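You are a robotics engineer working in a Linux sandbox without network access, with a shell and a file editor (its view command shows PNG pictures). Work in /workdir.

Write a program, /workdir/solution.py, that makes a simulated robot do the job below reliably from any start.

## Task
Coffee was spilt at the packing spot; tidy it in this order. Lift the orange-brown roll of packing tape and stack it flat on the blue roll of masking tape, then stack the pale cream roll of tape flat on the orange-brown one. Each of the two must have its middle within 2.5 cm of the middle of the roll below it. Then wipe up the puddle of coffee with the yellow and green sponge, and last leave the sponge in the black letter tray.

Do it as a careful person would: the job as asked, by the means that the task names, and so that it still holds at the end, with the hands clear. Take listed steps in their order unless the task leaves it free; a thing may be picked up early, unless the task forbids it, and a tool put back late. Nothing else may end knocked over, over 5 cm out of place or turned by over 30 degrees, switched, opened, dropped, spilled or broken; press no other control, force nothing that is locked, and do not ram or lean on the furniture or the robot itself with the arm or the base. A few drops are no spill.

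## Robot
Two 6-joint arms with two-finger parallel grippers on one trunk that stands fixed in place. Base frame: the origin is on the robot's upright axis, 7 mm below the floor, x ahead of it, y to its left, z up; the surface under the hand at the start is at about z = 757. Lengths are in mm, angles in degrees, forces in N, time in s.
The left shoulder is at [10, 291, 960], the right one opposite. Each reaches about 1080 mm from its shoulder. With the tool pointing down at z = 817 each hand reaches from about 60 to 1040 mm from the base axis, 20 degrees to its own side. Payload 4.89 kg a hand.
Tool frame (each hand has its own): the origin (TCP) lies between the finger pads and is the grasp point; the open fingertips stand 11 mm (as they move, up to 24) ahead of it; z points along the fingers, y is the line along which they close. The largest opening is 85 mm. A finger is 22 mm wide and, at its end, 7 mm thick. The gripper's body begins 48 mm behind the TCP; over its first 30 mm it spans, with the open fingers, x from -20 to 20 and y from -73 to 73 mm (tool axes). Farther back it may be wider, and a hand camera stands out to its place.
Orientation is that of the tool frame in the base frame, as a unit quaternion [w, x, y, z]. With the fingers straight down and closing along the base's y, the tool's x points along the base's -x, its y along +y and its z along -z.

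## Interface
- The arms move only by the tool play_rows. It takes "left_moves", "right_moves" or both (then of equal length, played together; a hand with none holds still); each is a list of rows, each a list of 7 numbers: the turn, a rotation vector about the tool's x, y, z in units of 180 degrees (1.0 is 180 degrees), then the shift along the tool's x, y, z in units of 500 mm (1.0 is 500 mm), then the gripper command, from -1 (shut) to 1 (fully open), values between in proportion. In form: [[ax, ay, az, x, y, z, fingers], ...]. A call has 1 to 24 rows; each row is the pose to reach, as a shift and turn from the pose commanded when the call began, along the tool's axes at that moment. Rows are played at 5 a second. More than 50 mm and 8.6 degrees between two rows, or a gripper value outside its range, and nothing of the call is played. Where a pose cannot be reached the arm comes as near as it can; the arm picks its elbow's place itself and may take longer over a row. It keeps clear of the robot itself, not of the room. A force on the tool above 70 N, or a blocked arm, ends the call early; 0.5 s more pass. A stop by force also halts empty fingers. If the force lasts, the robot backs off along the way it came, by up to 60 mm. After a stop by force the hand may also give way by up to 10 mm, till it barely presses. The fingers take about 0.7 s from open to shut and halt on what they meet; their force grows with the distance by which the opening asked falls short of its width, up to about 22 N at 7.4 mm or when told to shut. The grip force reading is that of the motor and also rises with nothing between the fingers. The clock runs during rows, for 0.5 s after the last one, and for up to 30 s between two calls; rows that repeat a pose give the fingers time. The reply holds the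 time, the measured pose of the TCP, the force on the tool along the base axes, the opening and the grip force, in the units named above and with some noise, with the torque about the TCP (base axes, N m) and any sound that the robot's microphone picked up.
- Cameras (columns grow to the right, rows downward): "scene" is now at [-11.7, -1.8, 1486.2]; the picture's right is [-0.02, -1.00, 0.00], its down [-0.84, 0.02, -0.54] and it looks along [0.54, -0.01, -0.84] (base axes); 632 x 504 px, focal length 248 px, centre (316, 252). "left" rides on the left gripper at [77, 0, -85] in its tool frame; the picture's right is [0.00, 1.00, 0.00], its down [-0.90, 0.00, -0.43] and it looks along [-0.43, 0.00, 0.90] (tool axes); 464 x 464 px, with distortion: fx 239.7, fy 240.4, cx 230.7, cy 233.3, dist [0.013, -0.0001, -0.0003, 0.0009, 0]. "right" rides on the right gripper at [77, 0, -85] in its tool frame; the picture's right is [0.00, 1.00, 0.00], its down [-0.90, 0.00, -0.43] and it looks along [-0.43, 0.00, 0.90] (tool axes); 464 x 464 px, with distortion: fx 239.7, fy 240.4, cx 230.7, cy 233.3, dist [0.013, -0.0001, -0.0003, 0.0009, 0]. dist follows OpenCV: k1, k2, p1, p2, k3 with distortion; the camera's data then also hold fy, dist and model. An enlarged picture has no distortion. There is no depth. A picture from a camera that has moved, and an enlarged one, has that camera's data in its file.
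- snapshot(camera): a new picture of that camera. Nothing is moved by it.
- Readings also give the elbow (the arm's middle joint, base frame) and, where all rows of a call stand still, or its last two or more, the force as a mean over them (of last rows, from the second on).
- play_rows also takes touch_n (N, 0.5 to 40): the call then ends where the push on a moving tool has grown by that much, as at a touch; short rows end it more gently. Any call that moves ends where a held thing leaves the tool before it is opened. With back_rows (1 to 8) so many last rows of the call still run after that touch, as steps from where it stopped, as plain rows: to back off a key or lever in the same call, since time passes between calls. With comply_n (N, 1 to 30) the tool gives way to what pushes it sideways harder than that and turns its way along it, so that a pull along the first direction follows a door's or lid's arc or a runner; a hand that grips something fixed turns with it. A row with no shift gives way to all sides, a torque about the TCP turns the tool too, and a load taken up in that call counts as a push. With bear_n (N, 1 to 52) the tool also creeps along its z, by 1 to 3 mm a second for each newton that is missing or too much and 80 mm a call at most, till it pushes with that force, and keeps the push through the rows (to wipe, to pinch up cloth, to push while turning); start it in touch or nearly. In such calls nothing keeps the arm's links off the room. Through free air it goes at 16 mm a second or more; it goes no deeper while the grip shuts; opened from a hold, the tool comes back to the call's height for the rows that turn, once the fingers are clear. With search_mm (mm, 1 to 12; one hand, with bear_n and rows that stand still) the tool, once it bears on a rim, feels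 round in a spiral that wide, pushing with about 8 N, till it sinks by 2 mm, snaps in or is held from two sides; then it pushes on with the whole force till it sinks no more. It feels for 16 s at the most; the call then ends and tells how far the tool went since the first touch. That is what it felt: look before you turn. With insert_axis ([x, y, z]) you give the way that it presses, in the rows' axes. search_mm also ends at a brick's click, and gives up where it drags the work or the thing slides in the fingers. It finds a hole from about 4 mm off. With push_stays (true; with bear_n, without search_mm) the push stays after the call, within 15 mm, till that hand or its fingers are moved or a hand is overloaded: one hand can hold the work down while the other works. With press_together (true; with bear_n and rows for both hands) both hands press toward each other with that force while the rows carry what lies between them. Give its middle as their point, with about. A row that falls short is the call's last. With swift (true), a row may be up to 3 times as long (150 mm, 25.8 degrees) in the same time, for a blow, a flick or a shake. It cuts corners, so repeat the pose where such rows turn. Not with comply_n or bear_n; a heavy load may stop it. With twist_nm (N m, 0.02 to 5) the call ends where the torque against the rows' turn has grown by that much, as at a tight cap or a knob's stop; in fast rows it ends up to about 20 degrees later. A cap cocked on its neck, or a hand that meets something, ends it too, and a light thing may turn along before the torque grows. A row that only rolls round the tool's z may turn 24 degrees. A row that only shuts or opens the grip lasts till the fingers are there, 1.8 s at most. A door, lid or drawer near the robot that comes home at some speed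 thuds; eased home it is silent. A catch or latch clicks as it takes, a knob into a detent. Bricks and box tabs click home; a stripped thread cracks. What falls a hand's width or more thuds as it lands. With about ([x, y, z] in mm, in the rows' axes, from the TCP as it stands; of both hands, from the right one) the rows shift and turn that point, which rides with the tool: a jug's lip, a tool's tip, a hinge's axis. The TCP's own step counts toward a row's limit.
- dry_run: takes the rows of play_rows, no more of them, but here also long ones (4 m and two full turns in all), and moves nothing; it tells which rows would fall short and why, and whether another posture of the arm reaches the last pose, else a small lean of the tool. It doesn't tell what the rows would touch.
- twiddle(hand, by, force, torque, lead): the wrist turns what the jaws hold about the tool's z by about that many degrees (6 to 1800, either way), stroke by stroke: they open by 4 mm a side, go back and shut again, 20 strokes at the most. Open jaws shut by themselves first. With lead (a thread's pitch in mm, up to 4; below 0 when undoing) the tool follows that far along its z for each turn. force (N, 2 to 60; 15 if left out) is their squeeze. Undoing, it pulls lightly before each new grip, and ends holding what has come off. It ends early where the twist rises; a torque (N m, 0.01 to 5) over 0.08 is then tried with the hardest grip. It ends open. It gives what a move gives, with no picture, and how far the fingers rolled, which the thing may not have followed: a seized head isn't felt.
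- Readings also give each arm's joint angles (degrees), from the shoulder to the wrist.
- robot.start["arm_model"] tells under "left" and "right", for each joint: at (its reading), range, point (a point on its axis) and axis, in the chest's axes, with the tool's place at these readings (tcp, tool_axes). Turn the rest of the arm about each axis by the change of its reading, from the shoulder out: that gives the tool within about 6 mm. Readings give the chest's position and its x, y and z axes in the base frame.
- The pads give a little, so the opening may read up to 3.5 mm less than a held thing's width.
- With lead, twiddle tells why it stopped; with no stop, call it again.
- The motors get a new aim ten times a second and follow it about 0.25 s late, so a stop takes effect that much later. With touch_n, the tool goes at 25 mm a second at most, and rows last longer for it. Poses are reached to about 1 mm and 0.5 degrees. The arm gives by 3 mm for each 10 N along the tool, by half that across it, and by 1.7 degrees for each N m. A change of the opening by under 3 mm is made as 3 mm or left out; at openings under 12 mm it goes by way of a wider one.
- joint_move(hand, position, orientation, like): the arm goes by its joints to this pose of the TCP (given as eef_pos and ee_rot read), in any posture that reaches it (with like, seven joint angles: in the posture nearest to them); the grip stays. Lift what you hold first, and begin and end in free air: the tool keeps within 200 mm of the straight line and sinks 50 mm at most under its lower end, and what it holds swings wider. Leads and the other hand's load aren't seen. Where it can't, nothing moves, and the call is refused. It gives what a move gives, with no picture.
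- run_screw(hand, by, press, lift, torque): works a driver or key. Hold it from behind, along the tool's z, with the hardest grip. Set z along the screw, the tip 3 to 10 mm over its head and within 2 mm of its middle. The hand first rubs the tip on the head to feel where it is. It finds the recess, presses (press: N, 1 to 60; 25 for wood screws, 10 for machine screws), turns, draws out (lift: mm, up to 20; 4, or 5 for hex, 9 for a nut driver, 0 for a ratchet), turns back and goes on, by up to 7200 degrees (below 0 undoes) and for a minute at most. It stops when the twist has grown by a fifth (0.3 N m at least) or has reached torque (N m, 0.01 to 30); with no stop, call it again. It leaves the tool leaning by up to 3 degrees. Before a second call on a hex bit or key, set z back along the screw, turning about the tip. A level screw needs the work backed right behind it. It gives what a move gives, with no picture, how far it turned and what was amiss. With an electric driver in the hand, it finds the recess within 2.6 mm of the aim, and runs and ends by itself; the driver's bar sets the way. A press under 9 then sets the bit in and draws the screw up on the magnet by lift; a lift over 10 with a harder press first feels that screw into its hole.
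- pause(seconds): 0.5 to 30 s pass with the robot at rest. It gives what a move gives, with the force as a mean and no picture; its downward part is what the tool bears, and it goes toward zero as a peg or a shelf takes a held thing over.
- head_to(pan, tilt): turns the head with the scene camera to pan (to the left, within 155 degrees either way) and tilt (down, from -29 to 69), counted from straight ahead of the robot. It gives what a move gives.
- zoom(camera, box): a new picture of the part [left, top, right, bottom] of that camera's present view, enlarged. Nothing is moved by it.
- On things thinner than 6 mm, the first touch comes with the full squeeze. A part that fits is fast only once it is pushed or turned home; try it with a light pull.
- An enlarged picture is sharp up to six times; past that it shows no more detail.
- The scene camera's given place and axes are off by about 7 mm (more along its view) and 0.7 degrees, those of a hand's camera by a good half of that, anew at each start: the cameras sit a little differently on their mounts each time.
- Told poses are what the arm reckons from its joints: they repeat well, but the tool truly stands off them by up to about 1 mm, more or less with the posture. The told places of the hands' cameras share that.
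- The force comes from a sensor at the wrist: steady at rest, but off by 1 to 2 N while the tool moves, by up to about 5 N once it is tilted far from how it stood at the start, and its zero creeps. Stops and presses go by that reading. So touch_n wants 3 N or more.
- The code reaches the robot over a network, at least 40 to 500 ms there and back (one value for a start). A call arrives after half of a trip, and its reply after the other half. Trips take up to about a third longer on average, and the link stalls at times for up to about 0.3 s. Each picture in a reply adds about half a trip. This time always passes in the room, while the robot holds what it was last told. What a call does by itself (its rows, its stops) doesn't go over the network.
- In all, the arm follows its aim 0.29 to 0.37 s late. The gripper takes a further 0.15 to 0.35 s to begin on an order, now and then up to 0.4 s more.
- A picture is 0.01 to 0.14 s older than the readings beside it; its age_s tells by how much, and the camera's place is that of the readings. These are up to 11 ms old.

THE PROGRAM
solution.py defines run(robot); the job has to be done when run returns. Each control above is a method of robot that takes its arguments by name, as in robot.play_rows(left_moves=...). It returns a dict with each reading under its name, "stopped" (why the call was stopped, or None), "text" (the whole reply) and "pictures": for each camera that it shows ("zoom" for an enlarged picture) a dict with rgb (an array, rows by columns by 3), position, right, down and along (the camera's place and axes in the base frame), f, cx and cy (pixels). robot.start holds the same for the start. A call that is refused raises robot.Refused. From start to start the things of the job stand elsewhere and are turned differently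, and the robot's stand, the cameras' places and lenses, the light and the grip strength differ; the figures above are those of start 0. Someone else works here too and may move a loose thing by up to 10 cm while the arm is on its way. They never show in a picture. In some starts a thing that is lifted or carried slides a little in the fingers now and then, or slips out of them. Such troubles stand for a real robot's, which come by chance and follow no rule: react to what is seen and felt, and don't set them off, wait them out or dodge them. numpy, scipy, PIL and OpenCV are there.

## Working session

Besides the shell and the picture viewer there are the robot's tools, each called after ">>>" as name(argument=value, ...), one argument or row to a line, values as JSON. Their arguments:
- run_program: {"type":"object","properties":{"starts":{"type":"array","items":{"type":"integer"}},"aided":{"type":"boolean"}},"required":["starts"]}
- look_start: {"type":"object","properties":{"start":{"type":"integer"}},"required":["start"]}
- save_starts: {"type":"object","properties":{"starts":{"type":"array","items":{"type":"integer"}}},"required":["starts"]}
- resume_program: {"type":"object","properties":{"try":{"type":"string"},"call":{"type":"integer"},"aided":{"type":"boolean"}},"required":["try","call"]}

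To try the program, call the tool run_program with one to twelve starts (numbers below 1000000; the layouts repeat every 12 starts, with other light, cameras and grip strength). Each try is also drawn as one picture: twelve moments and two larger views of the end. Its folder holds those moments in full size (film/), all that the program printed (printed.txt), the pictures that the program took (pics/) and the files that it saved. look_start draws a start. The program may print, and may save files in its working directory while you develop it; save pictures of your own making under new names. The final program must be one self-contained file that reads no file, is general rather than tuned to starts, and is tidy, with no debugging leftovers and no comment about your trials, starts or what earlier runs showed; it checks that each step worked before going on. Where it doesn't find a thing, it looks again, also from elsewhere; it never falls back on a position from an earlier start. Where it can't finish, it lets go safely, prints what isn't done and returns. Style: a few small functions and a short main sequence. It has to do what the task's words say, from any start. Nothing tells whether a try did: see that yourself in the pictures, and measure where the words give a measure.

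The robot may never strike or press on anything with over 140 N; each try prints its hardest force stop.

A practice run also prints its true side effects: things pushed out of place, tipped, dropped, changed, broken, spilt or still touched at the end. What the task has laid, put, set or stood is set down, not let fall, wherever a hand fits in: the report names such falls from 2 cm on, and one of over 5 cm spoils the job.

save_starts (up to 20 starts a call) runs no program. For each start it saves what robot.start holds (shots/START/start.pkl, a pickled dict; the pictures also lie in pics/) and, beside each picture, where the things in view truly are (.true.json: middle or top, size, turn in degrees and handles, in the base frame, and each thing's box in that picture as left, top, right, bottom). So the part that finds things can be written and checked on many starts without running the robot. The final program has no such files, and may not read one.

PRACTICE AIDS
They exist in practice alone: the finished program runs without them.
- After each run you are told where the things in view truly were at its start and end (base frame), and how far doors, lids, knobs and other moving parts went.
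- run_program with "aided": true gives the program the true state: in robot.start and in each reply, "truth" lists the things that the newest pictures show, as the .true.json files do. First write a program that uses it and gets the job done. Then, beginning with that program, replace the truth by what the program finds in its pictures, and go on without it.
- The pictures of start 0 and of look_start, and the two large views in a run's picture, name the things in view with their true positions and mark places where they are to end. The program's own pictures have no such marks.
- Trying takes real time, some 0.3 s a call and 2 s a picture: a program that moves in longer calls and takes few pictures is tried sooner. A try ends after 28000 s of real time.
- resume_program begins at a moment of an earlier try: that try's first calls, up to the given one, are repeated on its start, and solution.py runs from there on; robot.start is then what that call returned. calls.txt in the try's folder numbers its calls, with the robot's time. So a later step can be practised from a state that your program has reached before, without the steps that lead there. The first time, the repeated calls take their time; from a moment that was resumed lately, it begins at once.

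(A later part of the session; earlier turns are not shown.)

>>> run_program(
  starts=[1000,1001,1002,1003,1004,1005,1006,1007,1008,1009,1010,1011],
)

```text
start 1000: the program ran to its end; ended at 190 s after 97 calls; force stops 0; side effects: none; picture: runs/014_start1000/film.png
truly, at the start (base frame, mm): roll of packing tape middle [651.0, -182.0, 772.0], turned 104.0 degrees; masking tape middle [849.0, -136.0, 761.0], turned 108.0 degrees; roll of packing tape middle [668.0, -6.0, 772.0], turned -97.0 degrees; sponge middle [617.0, -324.0, 764.0]; docket tray middle [629.0, 248.0, 781.0], turned 2.0 degrees; docket middle [684.0, -471.0, 748.0], turned -84.0 degrees; rubber stamp middle [893.0, -462.0, 786.0], turned -88.0 degrees; docket middle [690.0, -630.0, 748.0], turned -91.0 degrees; 10 by 8 by 4 cm soft parcel middle [886.0, 195.0, 766.0], turned -52.0 degrees; 13 by 6 by 4 cm bundled parcel middle [806.0, 344.0, 770.0], turned -60.0 degrees; 9 by 9 by 4 cm bundled parcel middle [938.0, 115.0, 774.0], turned -11.0 degrees; ink pad middle [928.0, -591.0, 756.0], turned -88.0 degrees; 9 by 7 by 4 cm soft parcel middle [965.0, 261.0, 781.0], turned -20.0 degrees; 11 by 7 by 5 cm bundled parcel middle [866.0, 413.0, 777.0], turned -141.0 degrees; 15 by 10 by 3 cm soft parcel middle [985.0, 189.0, 763.0], turned -78.0 degrees; 10 by 6 by 3 cm soft parcel middle [966.0, 17.0, 762.0], turned -22.0 degrees
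truly, at the end (base frame, mm): roll of packing tape middle [848.0, -135.0, 797.0], turned 74.0 degrees; masking tape middle [849.0, -136.0, 761.0], turned 108.0 degrees; roll of packing tape middle [847.0, -136.0, 845.0], turned -135.0 degrees; sponge middle [632.0, 244.0, 768.0]; docket tray middle [629.0, 248.0, 781.0], turned 2.0 degrees; docket middle [684.0, -471.0, 748.0], turned -84.0 degrees; docket middle [690.0, -630.0, 748.0], turned -91.0 degrees; marker pen middle [666.0, -782.0, 757.0], turned -13.0 degrees
truly, parts that move: top drawer slides from 0 (shut) to 315 (open) mm: 0 at the start, 0 to 0 on the way, 0 at the end
Next: stack the orange-brown roll on the blue one
Next: stack the cream roll on the orange-brown one
Next: wipe up the coffee
Next: leave the sponge in the tray
All done.

start 1001: the program ran to its end; ended at 181 s after 95 calls; force stops 0; side effects: none; picture: runs/014_start1001/film.png
truly, at the start (base frame, mm): roll of packing tape middle [666.0, -139.0, 775.0], turned 171.0 degrees; masking tape middle [799.0, -72.0, 763.0], turned -79.0 degrees; roll of packing tape middle [543.0, -4.0, 775.0], turned 179.0 degrees; sponge middle [727.0, -279.0, 767.0]; docket tray middle [592.0, 294.0, 783.0], turned 7.0 degrees; docket middle [704.0, -417.0, 751.0], turned -79.0 degrees; docket middle [723.0, -576.0, 751.0], turned -86.0 degrees; 10 by 8 by 4 cm soft parcel middle [852.0, 263.0, 769.0], turned -48.0 degrees; 13 by 6 by 4 cm bundled parcel middle [761.0, 405.0, 773.0], turned -55.0 degrees; 9 by 9 by 4 cm bundled parcel middle [910.0, 187.0, 776.0], turned -6.0 degrees; rubber stamp middle [912.0, -392.0, 789.0], turned -83.0 degrees; 9 by 7 by 4 cm soft parcel middle [925.0, 335.0, 784.0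], turned -16.0 degrees; 10 by 6 by 3 cm soft parcel middle [946.0, 91.0, 765.0], turned -17.0 degrees; 15 by 10 by 3 cm soft parcel middle [951.0, 264.0, 766.0], turned -73.0 degrees; 11 by 7 by 5 cm bundled parcel middle [815.0, 478.0, 779.0], turned -136.0 degrees; marker pen middle [711.0, -729.0, 760.0], turned -8.0 degrees
truly, at the end (base frame, mm): roll of packing tape middle [797.0, -72.0, 800.0], turned 141.0 degrees; masking tape middle [799.0, -72.0, 763.0], turned -79.0 degrees; roll of packing tape middle [796.0, -72.0, 848.0], turned 120.0 degrees; sponge middle [591.0, 287.0, 771.0]; docket tray middle [592.0, 294.0, 783.0], turned 7.0 degrees; docket middle [723.0, -576.0, 751.0], turned -86.0 degrees; docket middle [704.0, -417.0, 751.0], turned -79.0 degrees; marker pen middle [711.0, -729.0, 760.0], turned -8.0 degrees
truly, parts that move: top drawer slides from 0 (shut) to 315 (open) mm: 0 at the start, 0 to 0 on the way, 0 at the end
Next: stack the orange-brown roll on the blue one
Next: stack the cream roll on the orange-brown one
Next: wipe up the coffee
Next: leave the sponge in the tray
All done.

start 1002: the program ran to its end; ended at 224 s after 97 calls; force stops 0; side effects: none; picture: runs/014_start1002/film.png
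truly, at the start (base frame, mm): roll of packing tape middle [665.0, -115.0, 774.0], turned 9.0 degrees; masking tape middle [854.0, -73.0, 763.0], turned -144.0 degrees; roll of packing tape middle [589.0, 18.0, 774.0], turned 167.0 degrees; sponge middle [580.0, -301.0, 767.0]; docket tray middle [613.0, 304.0, 783.0], turned 5.0 degrees; docket middle [698.0, -412.0, 751.0], turned -81.0 degrees; rubber stamp middle [908.0, -394.0, 788.0], turned -85.0 degrees; 13 by 6 by 4 cm bundled parcel middle [786.0, 408.0, 772.0], turned -57.0 degrees; 10 by 8 by 4 cm soft parcel middle [872.0, 262.0, 768.0], turned -50.0 degrees; docket middle [712.0, -571.0, 751.0], turned -88.0 degrees
truly, at the end (base frame, mm): roll of packing tape middle [852.0, -73.0, 799.0], turned -15.0 degrees; masking tape middle [854.0, -73.0, 763.0], turned -144.0 degrees; roll of packing tape middle [852.0, -73.0, 847.0], turned 106.0 degrees; sponge middle [597.0, 279.0, 771.0]; docket tray middle [613.0, 304.0, 783.0], turned 5.0 degrees; docket middle [712.0, -571.0, 751.0], turned -88.0 degrees; docket middle [698.0, -412.0, 751.0], turned -81.0 degrees; marker pen middle [694.0, -723.0, 760.0], turned -10.0 degrees
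truly, parts that move: top drawer slides from 0 (shut) to 315 (open) mm: 0 at the start, 0 to 0 on the way, 0 at the end
Next: stack the orange-brown roll on the blue one
Next: stack the cream roll on the orange-brown one
Next: wipe up the coffee
Next: leave the sponge in the tray
All done.

start 1003: the program ran to its end; ended at 183 s after 96 calls; force stops 0; side effects: none; picture: runs/014_start1003/film.png
truly, at the start (base frame, mm): roll of packing tape middle [516.0, -99.0, 782.0], turned -13.0 degrees; masking tape middle [767.0, 17.0, 770.0], turned -55.0 degrees; roll of packing tape middle [591.0, 76.0, 782.0], turned 162.0 degrees; sponge middle [656.0, -189.0, 774.0]; docket tray middle [559.0, 350.0, 790.0], turned 5.0 degrees; docket middle [648.0, -365.0, 758.0], turned -81.0 degrees; 13 by 6 by 4 cm bundled parcel middle [731.0, 455.0, 780.0], turned -57.0 degrees; 10 by 8 by 4 cm soft parcel middle [818.0, 310.0, 776.0], turned -49.0 degrees; docket middle [663.0, -524.0, 758.0], turned -88.0 degrees; rubber stamp middle [858.0, -346.0, 796.0], turned -85.0 degrees; 9 by 9 by 4 cm bundled parcel middle [874.0, 232.0, 783.0], turned -8.0 degrees; 11 by 7 by 5 cm bundled parcel middle [787.0, 526.0, 786.0], turned -138.0 degrees; 9 by 7 by 4 cm soft parcel middle [894.0, 380.0, 791.0], turned -18.0 degrees; 11 by 7 by 3 cm soft parcel middle [834.0, 491.0, 771.0], turned -128.0 degrees; 15 by 10 by 3 cm soft parcel middle [917.0, 308.0, 773.0], turned -75.0 degrees; 10 by 3 by 7 cm boxed parcel middle [759.0, 586.0, 790.0], turned -155.0 degrees
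truly, at the end (base frame, mm): roll of packing tape middle [766.0, 18.0, 807.0], turned -84.0 degrees; masking tape middle [767.0, 17.0, 770.0], turned -55.0 degrees; roll of packing tape middle [765.0, 18.0, 855.0], turned 135.0 degrees; sponge middle [553.0, 314.0, 778.0]; docket tray middle [559.0, 350.0, 790.0], turned 5.0 degrees; docket middle [663.0, -524.0, 758.0], turned -88.0 degrees; marker pen middle [646.0, -676.0, 767.0], turned -10.0 degrees; docket middle [648.0, -365.0, 758.0], turned -81.0 degrees; marker pen middle [662.0, -735.0, 767.0], turned 11.0 degrees; 13 by 6 by 4 cm bundled parcel middle [731.0, 455.0, 780.0], turned -57.0 degrees; 10 by 3 by 7 cm boxed parcel middle [759.0, 586.0, 790.0], turned -155.0 degrees
truly, parts that move: top drawer slides from 0 (shut) to 315 (open) mm: 0 at the start, 0 to 0 on the way, 0 at the end
Next: stack the orange-brown roll on the blue one
Next: stack the cream roll on the orange-brown one
Next: wipe up the coffee
Next: leave the sponge in the tray
All done.

start 1004: the program ran to its end; ended at 220 s after 107 calls; force stops 0; side effects: none; picture: runs/014_start1004/film.png
truly, at the start (base frame, mm): roll of packing tape middle [592.0, -237.0, 768.0], turned -94.0 degrees; masking tape middle [766.0, -217.0, 756.0], turned 67.0 degrees; roll of packing tape middle [505.0, -44.0, 768.0], turned -2.0 degrees; sponge middle [633.0, -401.0, 760.0]; docket tray middle [590.0, 225.0, 776.0], turned 173.0 degrees; docket middle [580.0, -528.0, 744.0], turned -91.0 degrees; docket middle [567.0, -688.0, 744.0], turned -98.0 degrees; 10 by 8 by 4 cm soft parcel middle [861.0, 109.0, 762.0], turned -59.0 degrees; 13 by 6 by 4 cm bundled parcel middle [799.0, 266.0, 766.0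], turned -66.0 degrees; rubber stamp middle [789.0, -545.0, 782.0], turned -95.0 degrees; 9 by 9 by 4 cm bundled parcel middle [903.0, 23.0, 769.0], turned -18.0 degrees; ink pad middle [809.0, -677.0, 752.0], turned -95.0 degrees; 9 by 7 by 4 cm soft parcel middle [947.0, 165.0, 777.0], turned -27.0 degrees; marker pen middle [525.0, -835.0, 753.0], turned -20.0 degrees; 15 by 10 by 3 cm soft parcel middle [958.0, 90.0, 759.0], turned -85.0 degrees; 10 by 6 by 3 cm soft parcel middle [918.0, -78.0, 758.0], turned -29.0 degrees
truly, at the end (base frame, mm): roll of packing tape middle [765.0, -217.0, 793.0], turned -135.0 degrees; masking tape middle [766.0, -217.0, 756.0], turned 67.0 degrees; roll of packing tape middle [765.0, -218.0, 841.0], turned -46.0 degrees; sponge middle [591.0, 209.0, 764.0]; docket tray middle [590.0, 225.0, 776.0], turned 173.0 degrees; docket middle [580.0, -528.0, 744.0], turned -91.0 degrees; docket middle [567.0, -688.0, 744.0], turned -98.0 degrees; marker pen middle [525.0, -835.0, 753.0], turned -20.0 degrees; rubber stamp middle [789.0, -545.0, 782.0], turned -95.0 degrees
truly, parts that move: top drawer slides from 0 (shut) to 315 (open) mm: 0 at the start, 0 to 0 on the way, 0 at the end
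Next: stack the orange-brown roll on the blue one
Setback: the orange-brown roll is no longer where it was
Next: stack the orange-brown roll on the blue one
Next: stack the cream roll on the orange-brown one
Next: wipe up the coffee
Next: leave the sponge in the tray
All done.

start 1005: the program ran to its end; ended at 235 s after 98 calls; force stops 0; side effects: none; picture: runs/014_start1005/film.png
truly, at the start (base frame, mm): roll of packing tape middle [556.0, -69.0, 784.0], turned 146.0 degrees; masking tape middle [754.0, 76.0, 772.0], turned -175.0 degrees; roll of packing tape middle [552.0, 73.0, 784.0], turned -86.0 degrees; sponge middle [671.0, -223.0, 776.0]; docket tray middle [588.0, 354.0, 792.0], turned 5.0 degrees; docket middle [671.0, -361.0, 760.0], turned -81.0 degrees; 10 by 8 by 4 cm soft parcel middle [847.0, 312.0, 778.0], turned -50.0 degrees; 13 by 6 by 4 cm bundled parcel middle [761.0, 458.0, 782.0], turned -57.0 degrees; 9 by 9 by 4 cm bundled parcel middle [902.0, 234.0, 785.0], turned -8.0 degrees; 9 by 7 by 4 cm soft parcel middle [923.0, 381.0, 793.0], turned -18.0 degrees; 11 by 7 by 5 cm bundled parcel middle [818.0, 529.0, 788.0], turned -138.0 degrees; 15 by 10 by 3 cm soft parcel middle [946.0, 310.0, 775.0], turned -75.0 degrees; 11 by 7 by 3 cm soft parcel middle [865.0, 493.0, 773.0], turned -128.0 degrees; 10 by 6 by 3 cm soft parcel middle [934.0, 137.0, 774.0], turned -20.0 degrees; docket middle [684.0, -521.0, 760.0], turned -88.0 degrees
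truly, at the end (base frame, mm): roll of packing tape middle [754.0, 76.0, 809.0], turned 116.0 degrees; masking tape middle [754.0, 76.0, 772.0], turned -175.0 degrees; roll of packing tape middle [753.0, 76.0, 857.0], turned -145.0 degrees; sponge middle [568.0, 305.0, 780.0]; docket tray middle [588.0, 354.0, 792.0], turned 5.0 degrees; docket middle [684.0, -521.0, 760.0], turned -88.0 degrees; marker pen middle [666.0, -673.0, 769.0], turned -10.0 degrees; docket middle [671.0, -361.0, 760.0], turned -81.0 degrees; marker pen middle [681.0, -732.0, 769.0], turned 11.0 degrees
truly, parts that move: top drawer slides from 0 (shut) to 315 (open) mm: 0 at the start, 0 to 0 on the way, 0 at the end
Next: stack the orange-brown roll on the blue one
Next: stack the cream roll on the orange-brown one
Next: wipe up the coffee
Next: leave the sponge in the tray
All done.

start 1006: the program ran to its end; ended at 246 s after 108 calls; force stops 0; side effects: none; picture: runs/014_start1006/film.png
truly, at the start (base frame, mm): roll of packing tape middle [581.0, -135.0, 770.0], turned 173.0 degrees; masking tape middle [871.0, -84.0, 759.0], turned -165.0 degrees; roll of packing tape middle [562.0, 19.0, 770.0], turned 97.0 degrees; sponge middle [807.0, -355.0, 762.0]; docket tray middle [579.0, 367.0, 779.0], turned -172.0 degrees; docket middle [695.0, -407.0, 746.0], turned -81.0 degrees; docket middle [708.0, -567.0, 746.0], turned -88.0 degrees; rubber stamp middle [904.0, -390.0, 784.0], turned -85.0 degrees; 10 by 8 by 4 cm soft parcel middle [871.0, 266.0, 764.0], turned -50.0 degrees; 13 by 6 by 4 cm bundled parcel middle [785.0, 412.0, 768.0], turned -57.0 degrees; ink pad middle [944.0, -518.0, 754.0], turned -85.0 degrees; marker pen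 middle [690.0, -719.0, 755.0], turned -10.0 degrees; 9 by 9 by 4 cm bundled parcel middle [926.0, 188.0, 772.0], turned -8.0 degrees
truly, at the end (base frame, mm): roll of packing tape middle [870.0, -83.0, 795.0], turned 144.0 degrees; masking tape middle [871.0, -84.0, 759.0], turned -165.0 degrees; roll of packing tape middle [869.0, -82.0, 843.0], turned 25.0 degrees; sponge middle [572.0, 299.0, 766.0]; docket tray middle [579.0, 367.0, 779.0], turned -172.0 degrees; docket middle [708.0, -567.0, 746.0], turned -88.0 degrees; docket middle [695.0, -407.0, 746.0], turned -81.0 degrees; marker pen middle [690.0, -719.0, 755.0], turned -10.0 degrees
truly, parts that move: top drawer slides from 0 (shut) to 315 (open) mm: 0 at the start, 0 to 0 on the way, 0 at the end; second drawer slides from 0 (shut) to 315 (open) mm: 0 at the start, 0 to 0 on the way, 0 at the end
Next: stack the orange-brown roll on the blue one
Setback: the orange-brown roll is no longer where it was
Next: stack the orange-brown roll on the blue one
Next: stack the cream roll on the orange-brown one
Next: wipe up the coffee
Next: leave the sponge in the tray
All done.

start 1007: the program ran to its end; ended at 215 s after 98 calls; force stops 0; side effects: none; picture: runs/014_start1007/film.png
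truly, at the start (base frame, mm): roll of packing tape middle [551.0, -156.0, 782.0], turned 93.0 degrees; masking tape middle [716.0, -79.0, 770.0], turned -93.0 degrees; roll of packing tape middle [484.0, -10.0, 782.0], turned 69.0 degrees; sponge middle [602.0, -300.0, 774.0]; docket tray middle [527.0, 273.0, 790.0], turned 4.0 degrees; 10 by 8 by 4 cm soft parcel middle [786.0, 228.0, 776.0], turned -50.0 degrees; 13 by 6 by 4 cm bundled parcel middle [701.0, 374.0, 780.0], turned -58.0 degrees; docket middle [603.0, -444.0, 758.0], turned -82.0 degrees; 9 by 9 by 4 cm bundled parcel middle [840.0, 149.0, 783.0], turned -9.0 degrees; rubber stamp middle [813.0, -429.0, 796.0], turned -86.0 degrees; 9 by 7 by 4 cm soft parcel middle [863.0, 296.0, 791.0], turned -19.0 degrees; 15 by 10 by 3 cm soft parcel middle [885.0, 224.0, 773.0], turned -76.0 degrees; 11 by 7 by 5 cm bundled parcel middle [759.0, 445.0, 786.0], turned -139.0 degrees; 10 by 6 by 3 cm soft parcel middle [870.0, 52.0, 772.0], turned -20.0 degrees; 11 by 7 by 3 cm soft parcel middle [805.0, 408.0, 771.0], turned -129.0 degrees; docket middle [614.0, -603.0, 758.0], turned -89.0 degrees
truly, at the end (base frame, mm): roll of packing tape middle [715.0, -79.0, 807.0], turned 63.0 degrees; masking tape middle [716.0, -79.0, 770.0], turned -93.0 degrees; roll of packing tape middle [714.0, -78.0, 855.0], turned 9.0 degrees; sponge middle [530.0, 279.0, 778.0]; docket tray middle [527.0, 273.0, 790.0], turned 4.0 degrees; docket middle [614.0, -603.0, 758.0], turned -89.0 degrees; docket middle [603.0, -444.0, 758.0], turned -82.0 degrees; marker pen middle [595.0, -755.0, 767.0], turned -11.0 degrees; marker pen middle [609.0, -814.0, 767.0], turned 10.0 degrees; 10 by 3 by 7 cm boxed parcel middle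 [732.0, 505.0, 790.0], turned -156.0 degrees
truly, parts that move: top drawer slides from 0 (shut) to 315 (open) mm: 0 at the start, 0 to 0 on the way, 0 at the end
Next: stack the orange-brown roll on the blue one
Next: stack the cream roll on the orange-brown one
Next: wipe up the coffee
Next: leave the sponge in the tray
All done.

start 1008: the program ran to its end; ended at 203 s after 96 calls; force stops 0; side effects: none; picture: runs/014_start1008/film.png
truly, at the start (base frame, mm): roll of packing tape middle [540.0, -151.0, 765.0], turned -101.0 degrees; masking tape middle [785.0, -135.0, 753.0], turned 45.0 degrees; roll of packing tape middle [576.0, -8.0, 765.0], turned 69.0 degrees; sponge middle [514.0, -372.0, 757.0]; docket tray middle [637.0, 267.0, 773.0], turned -3.0 degrees; docket middle [626.0, -453.0, 741.0], turned -89.0 degrees; 13 by 6 by 4 cm bundled parcel middle [823.0, 347.0, 763.0], turned -65.0 degrees; docket middle [618.0, -613.0, 741.0], turned -96.0 degrees; 10 by 8 by 4 cm soft parcel middle [889.0, 191.0, 759.0], turned -57.0 degrees; rubber stamp middle [836.0, -464.0, 779.0], turned -93.0 degrees; 9 by 9 by 4 cm bundled parcel middle [933.0, 107.0, 766.0], turned -16.0 degrees; 11 by 7 by 5 cm bundled parcel middle [888.0, 410.0, 769.0], turned -146.0 degrees; 9 by 7 by 4 cm soft parcel middle [973.0, 250.0, 774.0], turned -26.0 degrees; 11 by 7 by 3 cm soft parcel middle [930.0, 368.0, 754.0], turned -136.0 degrees; 15 by 10 by 3 cm soft parcel middle [986.0, 176.0, 756.0], turned -83.0 degrees; 10 by 3 by 7 cm boxed parcel middle [869.0, 473.0, 773.0], turned -163.0 degrees
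truly, at the end (base frame, mm): roll of packing tape middle [785.0, -134.0, 790.0], turned -131.0 degrees; masking tape middle [785.0, -135.0, 753.0], turned 45.0 degrees; roll of packing tape middle [784.0, -134.0, 838.0], turned 26.0 degrees; sponge middle [627.0, 256.0, 761.0]; docket tray middle [637.0, 267.0, 773.0], turned -3.0 degrees; docket middle [618.0, -613.0, 741.0], turned -96.0 degrees; docket middle [626.0, -453.0, 741.0], turned -89.0 degrees; marker pen middle [580.0, -761.0, 750.0], turned -18.0 degrees; marker pen middle [587.0, -822.0, 750.0], turned 3.0 degrees
truly, parts that move: top drawer slides from 0 (shut) to 315 (open) mm: 0 at the start, 0 to 0 on the way, 0 at the end
Next: stack the orange-brown roll on the blue one
Next: stack the cream roll on the orange-brown one
Next: wipe up the coffee
Next: leave the sponge in the tray
All done.

start 1009: the program ran to its end; ended at 210 s after 97 calls; force stops 0; side effects: none; picture: runs/014_start1009/film.png
truly, at the start (base frame, mm): roll of packing tape middle [599.0, -113.0, 770.0], turned 166.0 degrees; masking tape middle [821.0, -79.0, 758.0], turned 179.0 degrees; roll of packing tape middle [643.0, 48.0, 770.0], turned 8.0 degrees; sponge middle [755.0, -393.0, 762.0]; docket tray middle [625.0, 332.0, 778.0], turned 1.0 degrees; docket middle [667.0, -387.0, 746.0], turned -85.0 degrees; docket middle [671.0, -547.0, 746.0], turned -92.0 degrees; 10 by 8 by 4 cm soft parcel middle [881.0, 275.0, 764.0], turned -53.0 degrees; rubber stamp middle [877.0, -382.0, 784.0], turned -89.0 degrees; 9 by 9 by 4 cm bundled parcel middle [931.0, 194.0, 771.0], turned -12.0 degrees; 13 by 6 by 4 cm bundled parcel middle [803.0, 425.0, 768.0], turned -61.0 degrees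; ink pad middle [910.0, -511.0, 754.0], turned -89.0 degrees; 10 by 6 by 3 cm soft parcel middle [957.0, 95.0, 760.0], turned -23.0 degrees; marker pen middle [644.0, -698.0, 755.0], turned -14.0 degrees; 9 by 7 by 4 cm soft parcel middle [961.0, 340.0, 779.0], turned -21.0 degrees; 15 by 10 by 3 cm soft parcel middle [980.0, 267.0, 761.0], turned -79.0 degrees
truly, at the end (base frame, mm): roll of packing tape middle [820.0, -79.0, 795.0], turned 135.0 degrees; masking tape middle [821.0, -79.0, 758.0], turned 179.0 degrees; roll of packing tape middle [820.0, -77.0, 843.0], turned -21.0 degrees; sponge middle [595.0, 279.0, 766.0]; docket tray middle [625.0, 332.0, 778.0], turned 1.0 degrees; docket middle [671.0, -547.0, 746.0], turned -92.0 degrees; marker pen middle [644.0, -698.0, 755.0], turned -14.0 degrees; docket middle [667.0, -387.0, 746.0], turned -85.0 degrees; marker pen middle [656.0, -758.0, 755.0], turned 7.0 degrees
truly, parts that move: top drawer slides from 0 (shut) to 315 (open) mm: 0 at the start, 0 to 0 on the way, 0 at the end; stapler arm turns from 0 (shut) to 9 (open) degrees: -0 at the start, -0 to -0 on the way, -0 at the end; second drawer slides from 0 (shut) to 315 (open) mm: 0 at the start, 0 to 0 on the way, 0 at the end
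Next: stack the orange-brown roll on the blue one
Next: stack the cream roll on the orange-brown one
Next: wipe up the coffee
Next: leave the sponge in the tray
All done.

start 1010: the program ran to its end; ended at 184 s after 97 calls; force stops 0; side effects: none; picture: runs/014_start1010/film.png
truly, at the start (base frame, mm): roll of packing tape middle [542.0, -242.0, 780.0], turned -30.0 degrees; masking tape middle [774.0, -109.0, 768.0], turned -136.0 degrees; roll of packing tape middle [518.0, -53.0, 780.0], turned -106.0 degrees; sponge middle [463.0, -380.0, 772.0]; docket tray middle [533.0, 266.0, 788.0], turned 3.0 degrees; docket middle [592.0, -452.0, 756.0], turned -83.0 degrees; 10 by 8 by 4 cm soft parcel middle [791.0, 215.0, 774.0], turned -52.0 degrees; docket middle [599.0, -612.0, 756.0], turned -90.0 degrees; 9 by 9 by 4 cm bundled parcel middle [843.0, 135.0, 782.0], turned -10.0 degrees; 13 by 6 by 4 cm bundled parcel middle [710.0, 364.0, 778.0], turned -59.0 degrees; rubber stamp middle [802.0, -442.0, 794.0], turned -87.0 degrees; 9 by 7 by 4 cm soft parcel middle [869.0, 282.0, 789.0], turned -20.0 degrees; 10 by 6 by 3 cm soft parcel middle [871.0, 37.0, 770.0], turned -22.0 degrees; 15 by 10 by 3 cm soft parcel middle [889.0, 209.0, 771.0], turned -77.0 degrees; 11 by 7 by 5 cm bundled parcel middle [769.0, 433.0, 785.0], turned -140.0 degrees; 11 by 7 by 3 cm soft parcel middle [814.0, 395.0, 769.0], turned -130.0 degrees
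truly, at the end (base frame, mm): roll of packing tape middle [773.0, -109.0, 805.0], turned -60.0 degrees; masking tape middle [774.0, -109.0, 768.0], turned -136.0 degrees; roll of packing tape middle [772.0, -109.0, 853.0], turned -136.0 degrees; sponge middle [538.0, 274.0, 776.0]; docket tray middle [533.0, 266.0, 789.0], turned 3.0 degrees; docket middle [599.0, -612.0, 756.0], turned -90.0 degrees; docket middle [592.0, -452.0, 756.0], turned -83.0 degrees; marker pen middle [576.0, -763.0, 765.0], turned -12.0 degrees; marker pen middle [589.0, -822.0, 765.0], turned 9.0 degrees; 10 by 3 by 7 cm boxed parcel middle [743.0, 494.0, 789.0], turned -157.0 degrees
truly, parts that move: top drawer slides from 0 (shut) to 315 (open) mm: 0 at the start, 0 to 0 on the way, 0 at the end; second drawer slides from 0 (shut) to 315 (open) mm: 0 at the start, 0 to 0 on the way, 0 at the end
Next: stack the orange-brown roll on the blue one
Next: stack the cream roll on the orange-brown one
Next: wipe up the coffee
Next: leave the sponge in the tray
All done.

start 1011: the program ran to its end; ended at 194 s after 98 calls; force stops 0; side effects: none; picture: runs/014_start1011/film.png
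truly, at the start (base frame, mm): roll of packing tape middle [495.0, -90.0, 782.0], turned 47.0 degrees; masking tape middle [703.0, 77.0, 770.0], turned -176.0 degrees; roll of packing tape middle [519.0, 55.0, 782.0], turned 175.0 degrees; sponge middle [538.0, -258.0, 774.0]; docket tray middle [541.0, 402.0, 790.0], turned -176.0 degrees; 13 by 6 by 4 cm bundled parcel middle [744.0, 414.0, 780.0], turned -61.0 degrees; 10 by 8 by 4 cm soft parcel middle [820.0, 263.0, 776.0], turned -54.0 degrees; 9 by 7 by 4 cm soft parcel middle [901.0, 327.0, 791.0], turned -22.0 degrees; 11 by 7 by 5 cm bundled parcel middle [806.0, 481.0, 786.0], turned -142.0 degrees; 9 by 9 by 4 cm bundled parcel middle [869.0, 181.0, 783.0], turned -12.0 degrees; 11 by 7 by 3 cm soft parcel middle [850.0, 442.0, 771.0], turned -132.0 degrees; 15 by 10 by 3 cm soft parcel middle [919.0, 254.0, 773.0], turned -79.0 degrees; rubber stamp middle [807.0, -394.0, 796.0], turned -89.0 degrees; docket middle [597.0, -396.0, 758.0], turned -85.0 degrees; 10 by 3 by 7 cm boxed parcel middle [783.0, 543.0, 790.0], turned -159.0 degrees; 14 by 6 by 1 cm boxed parcel middle [950.0, 391.0, 763.0], turned -129.0 degrees
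truly, at the end (base frame, mm): roll of packing tape middle [702.0, 78.0, 807.0], turned -12.0 degrees; masking tape middle [703.0, 77.0, 770.0], turned -176.0 degrees; roll of packing tape middle [702.0, 79.0, 855.0], turned 115.0 degrees; sponge middle [524.0, 333.0, 778.0]; docket tray middle [541.0, 402.0, 790.0], turned -176.0 degrees; docket middle [599.0, -556.0, 758.0], turned -92.0 degrees; marker pen middle [571.0, -707.0, 767.0], turned -14.0 degrees; docket middle [597.0, -396.0, 758.0], turned -85.0 degrees; marker pen middle [581.0, -767.0, 767.0], turned 7.0 degrees; stapler arm middle [634.0, -846.0, 799.0], turned to -0.0 degrees (shut 0.0, open 9.0)
truly, parts that move: stapler arm turns from 0 (shut) to 9 (open) degrees: -0 at the start, -0 to -0 on the way, -0 at the end; top drawer slides from 0 (shut) to 315 (open) mm: 0 at the start, 0 to 0 on the way, 0 at the end
Next: stack the orange-brown roll on the blue one
Next: stack the cream roll on the orange-brown one
Next: wipe up the coffee
Next: leave the sponge in the tray
All done.
```

```bash
cd /workdir; cat > dev/endpics.py <<'EOF'
import sys,glob,cv2,numpy as np
T=[]
for r in sorted(glob.glob(f'/workdir/runs/{sys.argv[1]}_*')):
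    z=sorted(glob.glob(r+'/pics/*zoom.png')); im=cv2.imread(z[-3]).astype(float)
    im=np.clip(im*140/np.median(im),0,255).astype(np.uint8); im=cv2.resize(im,(380,303),interpolation=cv2.INTER_AREA)
    cv2.putText(im,r.split('start')[1],(5,20),0,.7,(0,255,255),2); T.append(im)
while len(T)%4: T.append(T[0]*0)
cv2.imwrite('/workdir/pics/m.png',np.vstack([np.hstack(T[i:i+4]) for i in range(0,len(T),4)]))
EOF
python dev/endpics.py 014
```

```text
(no output)
```

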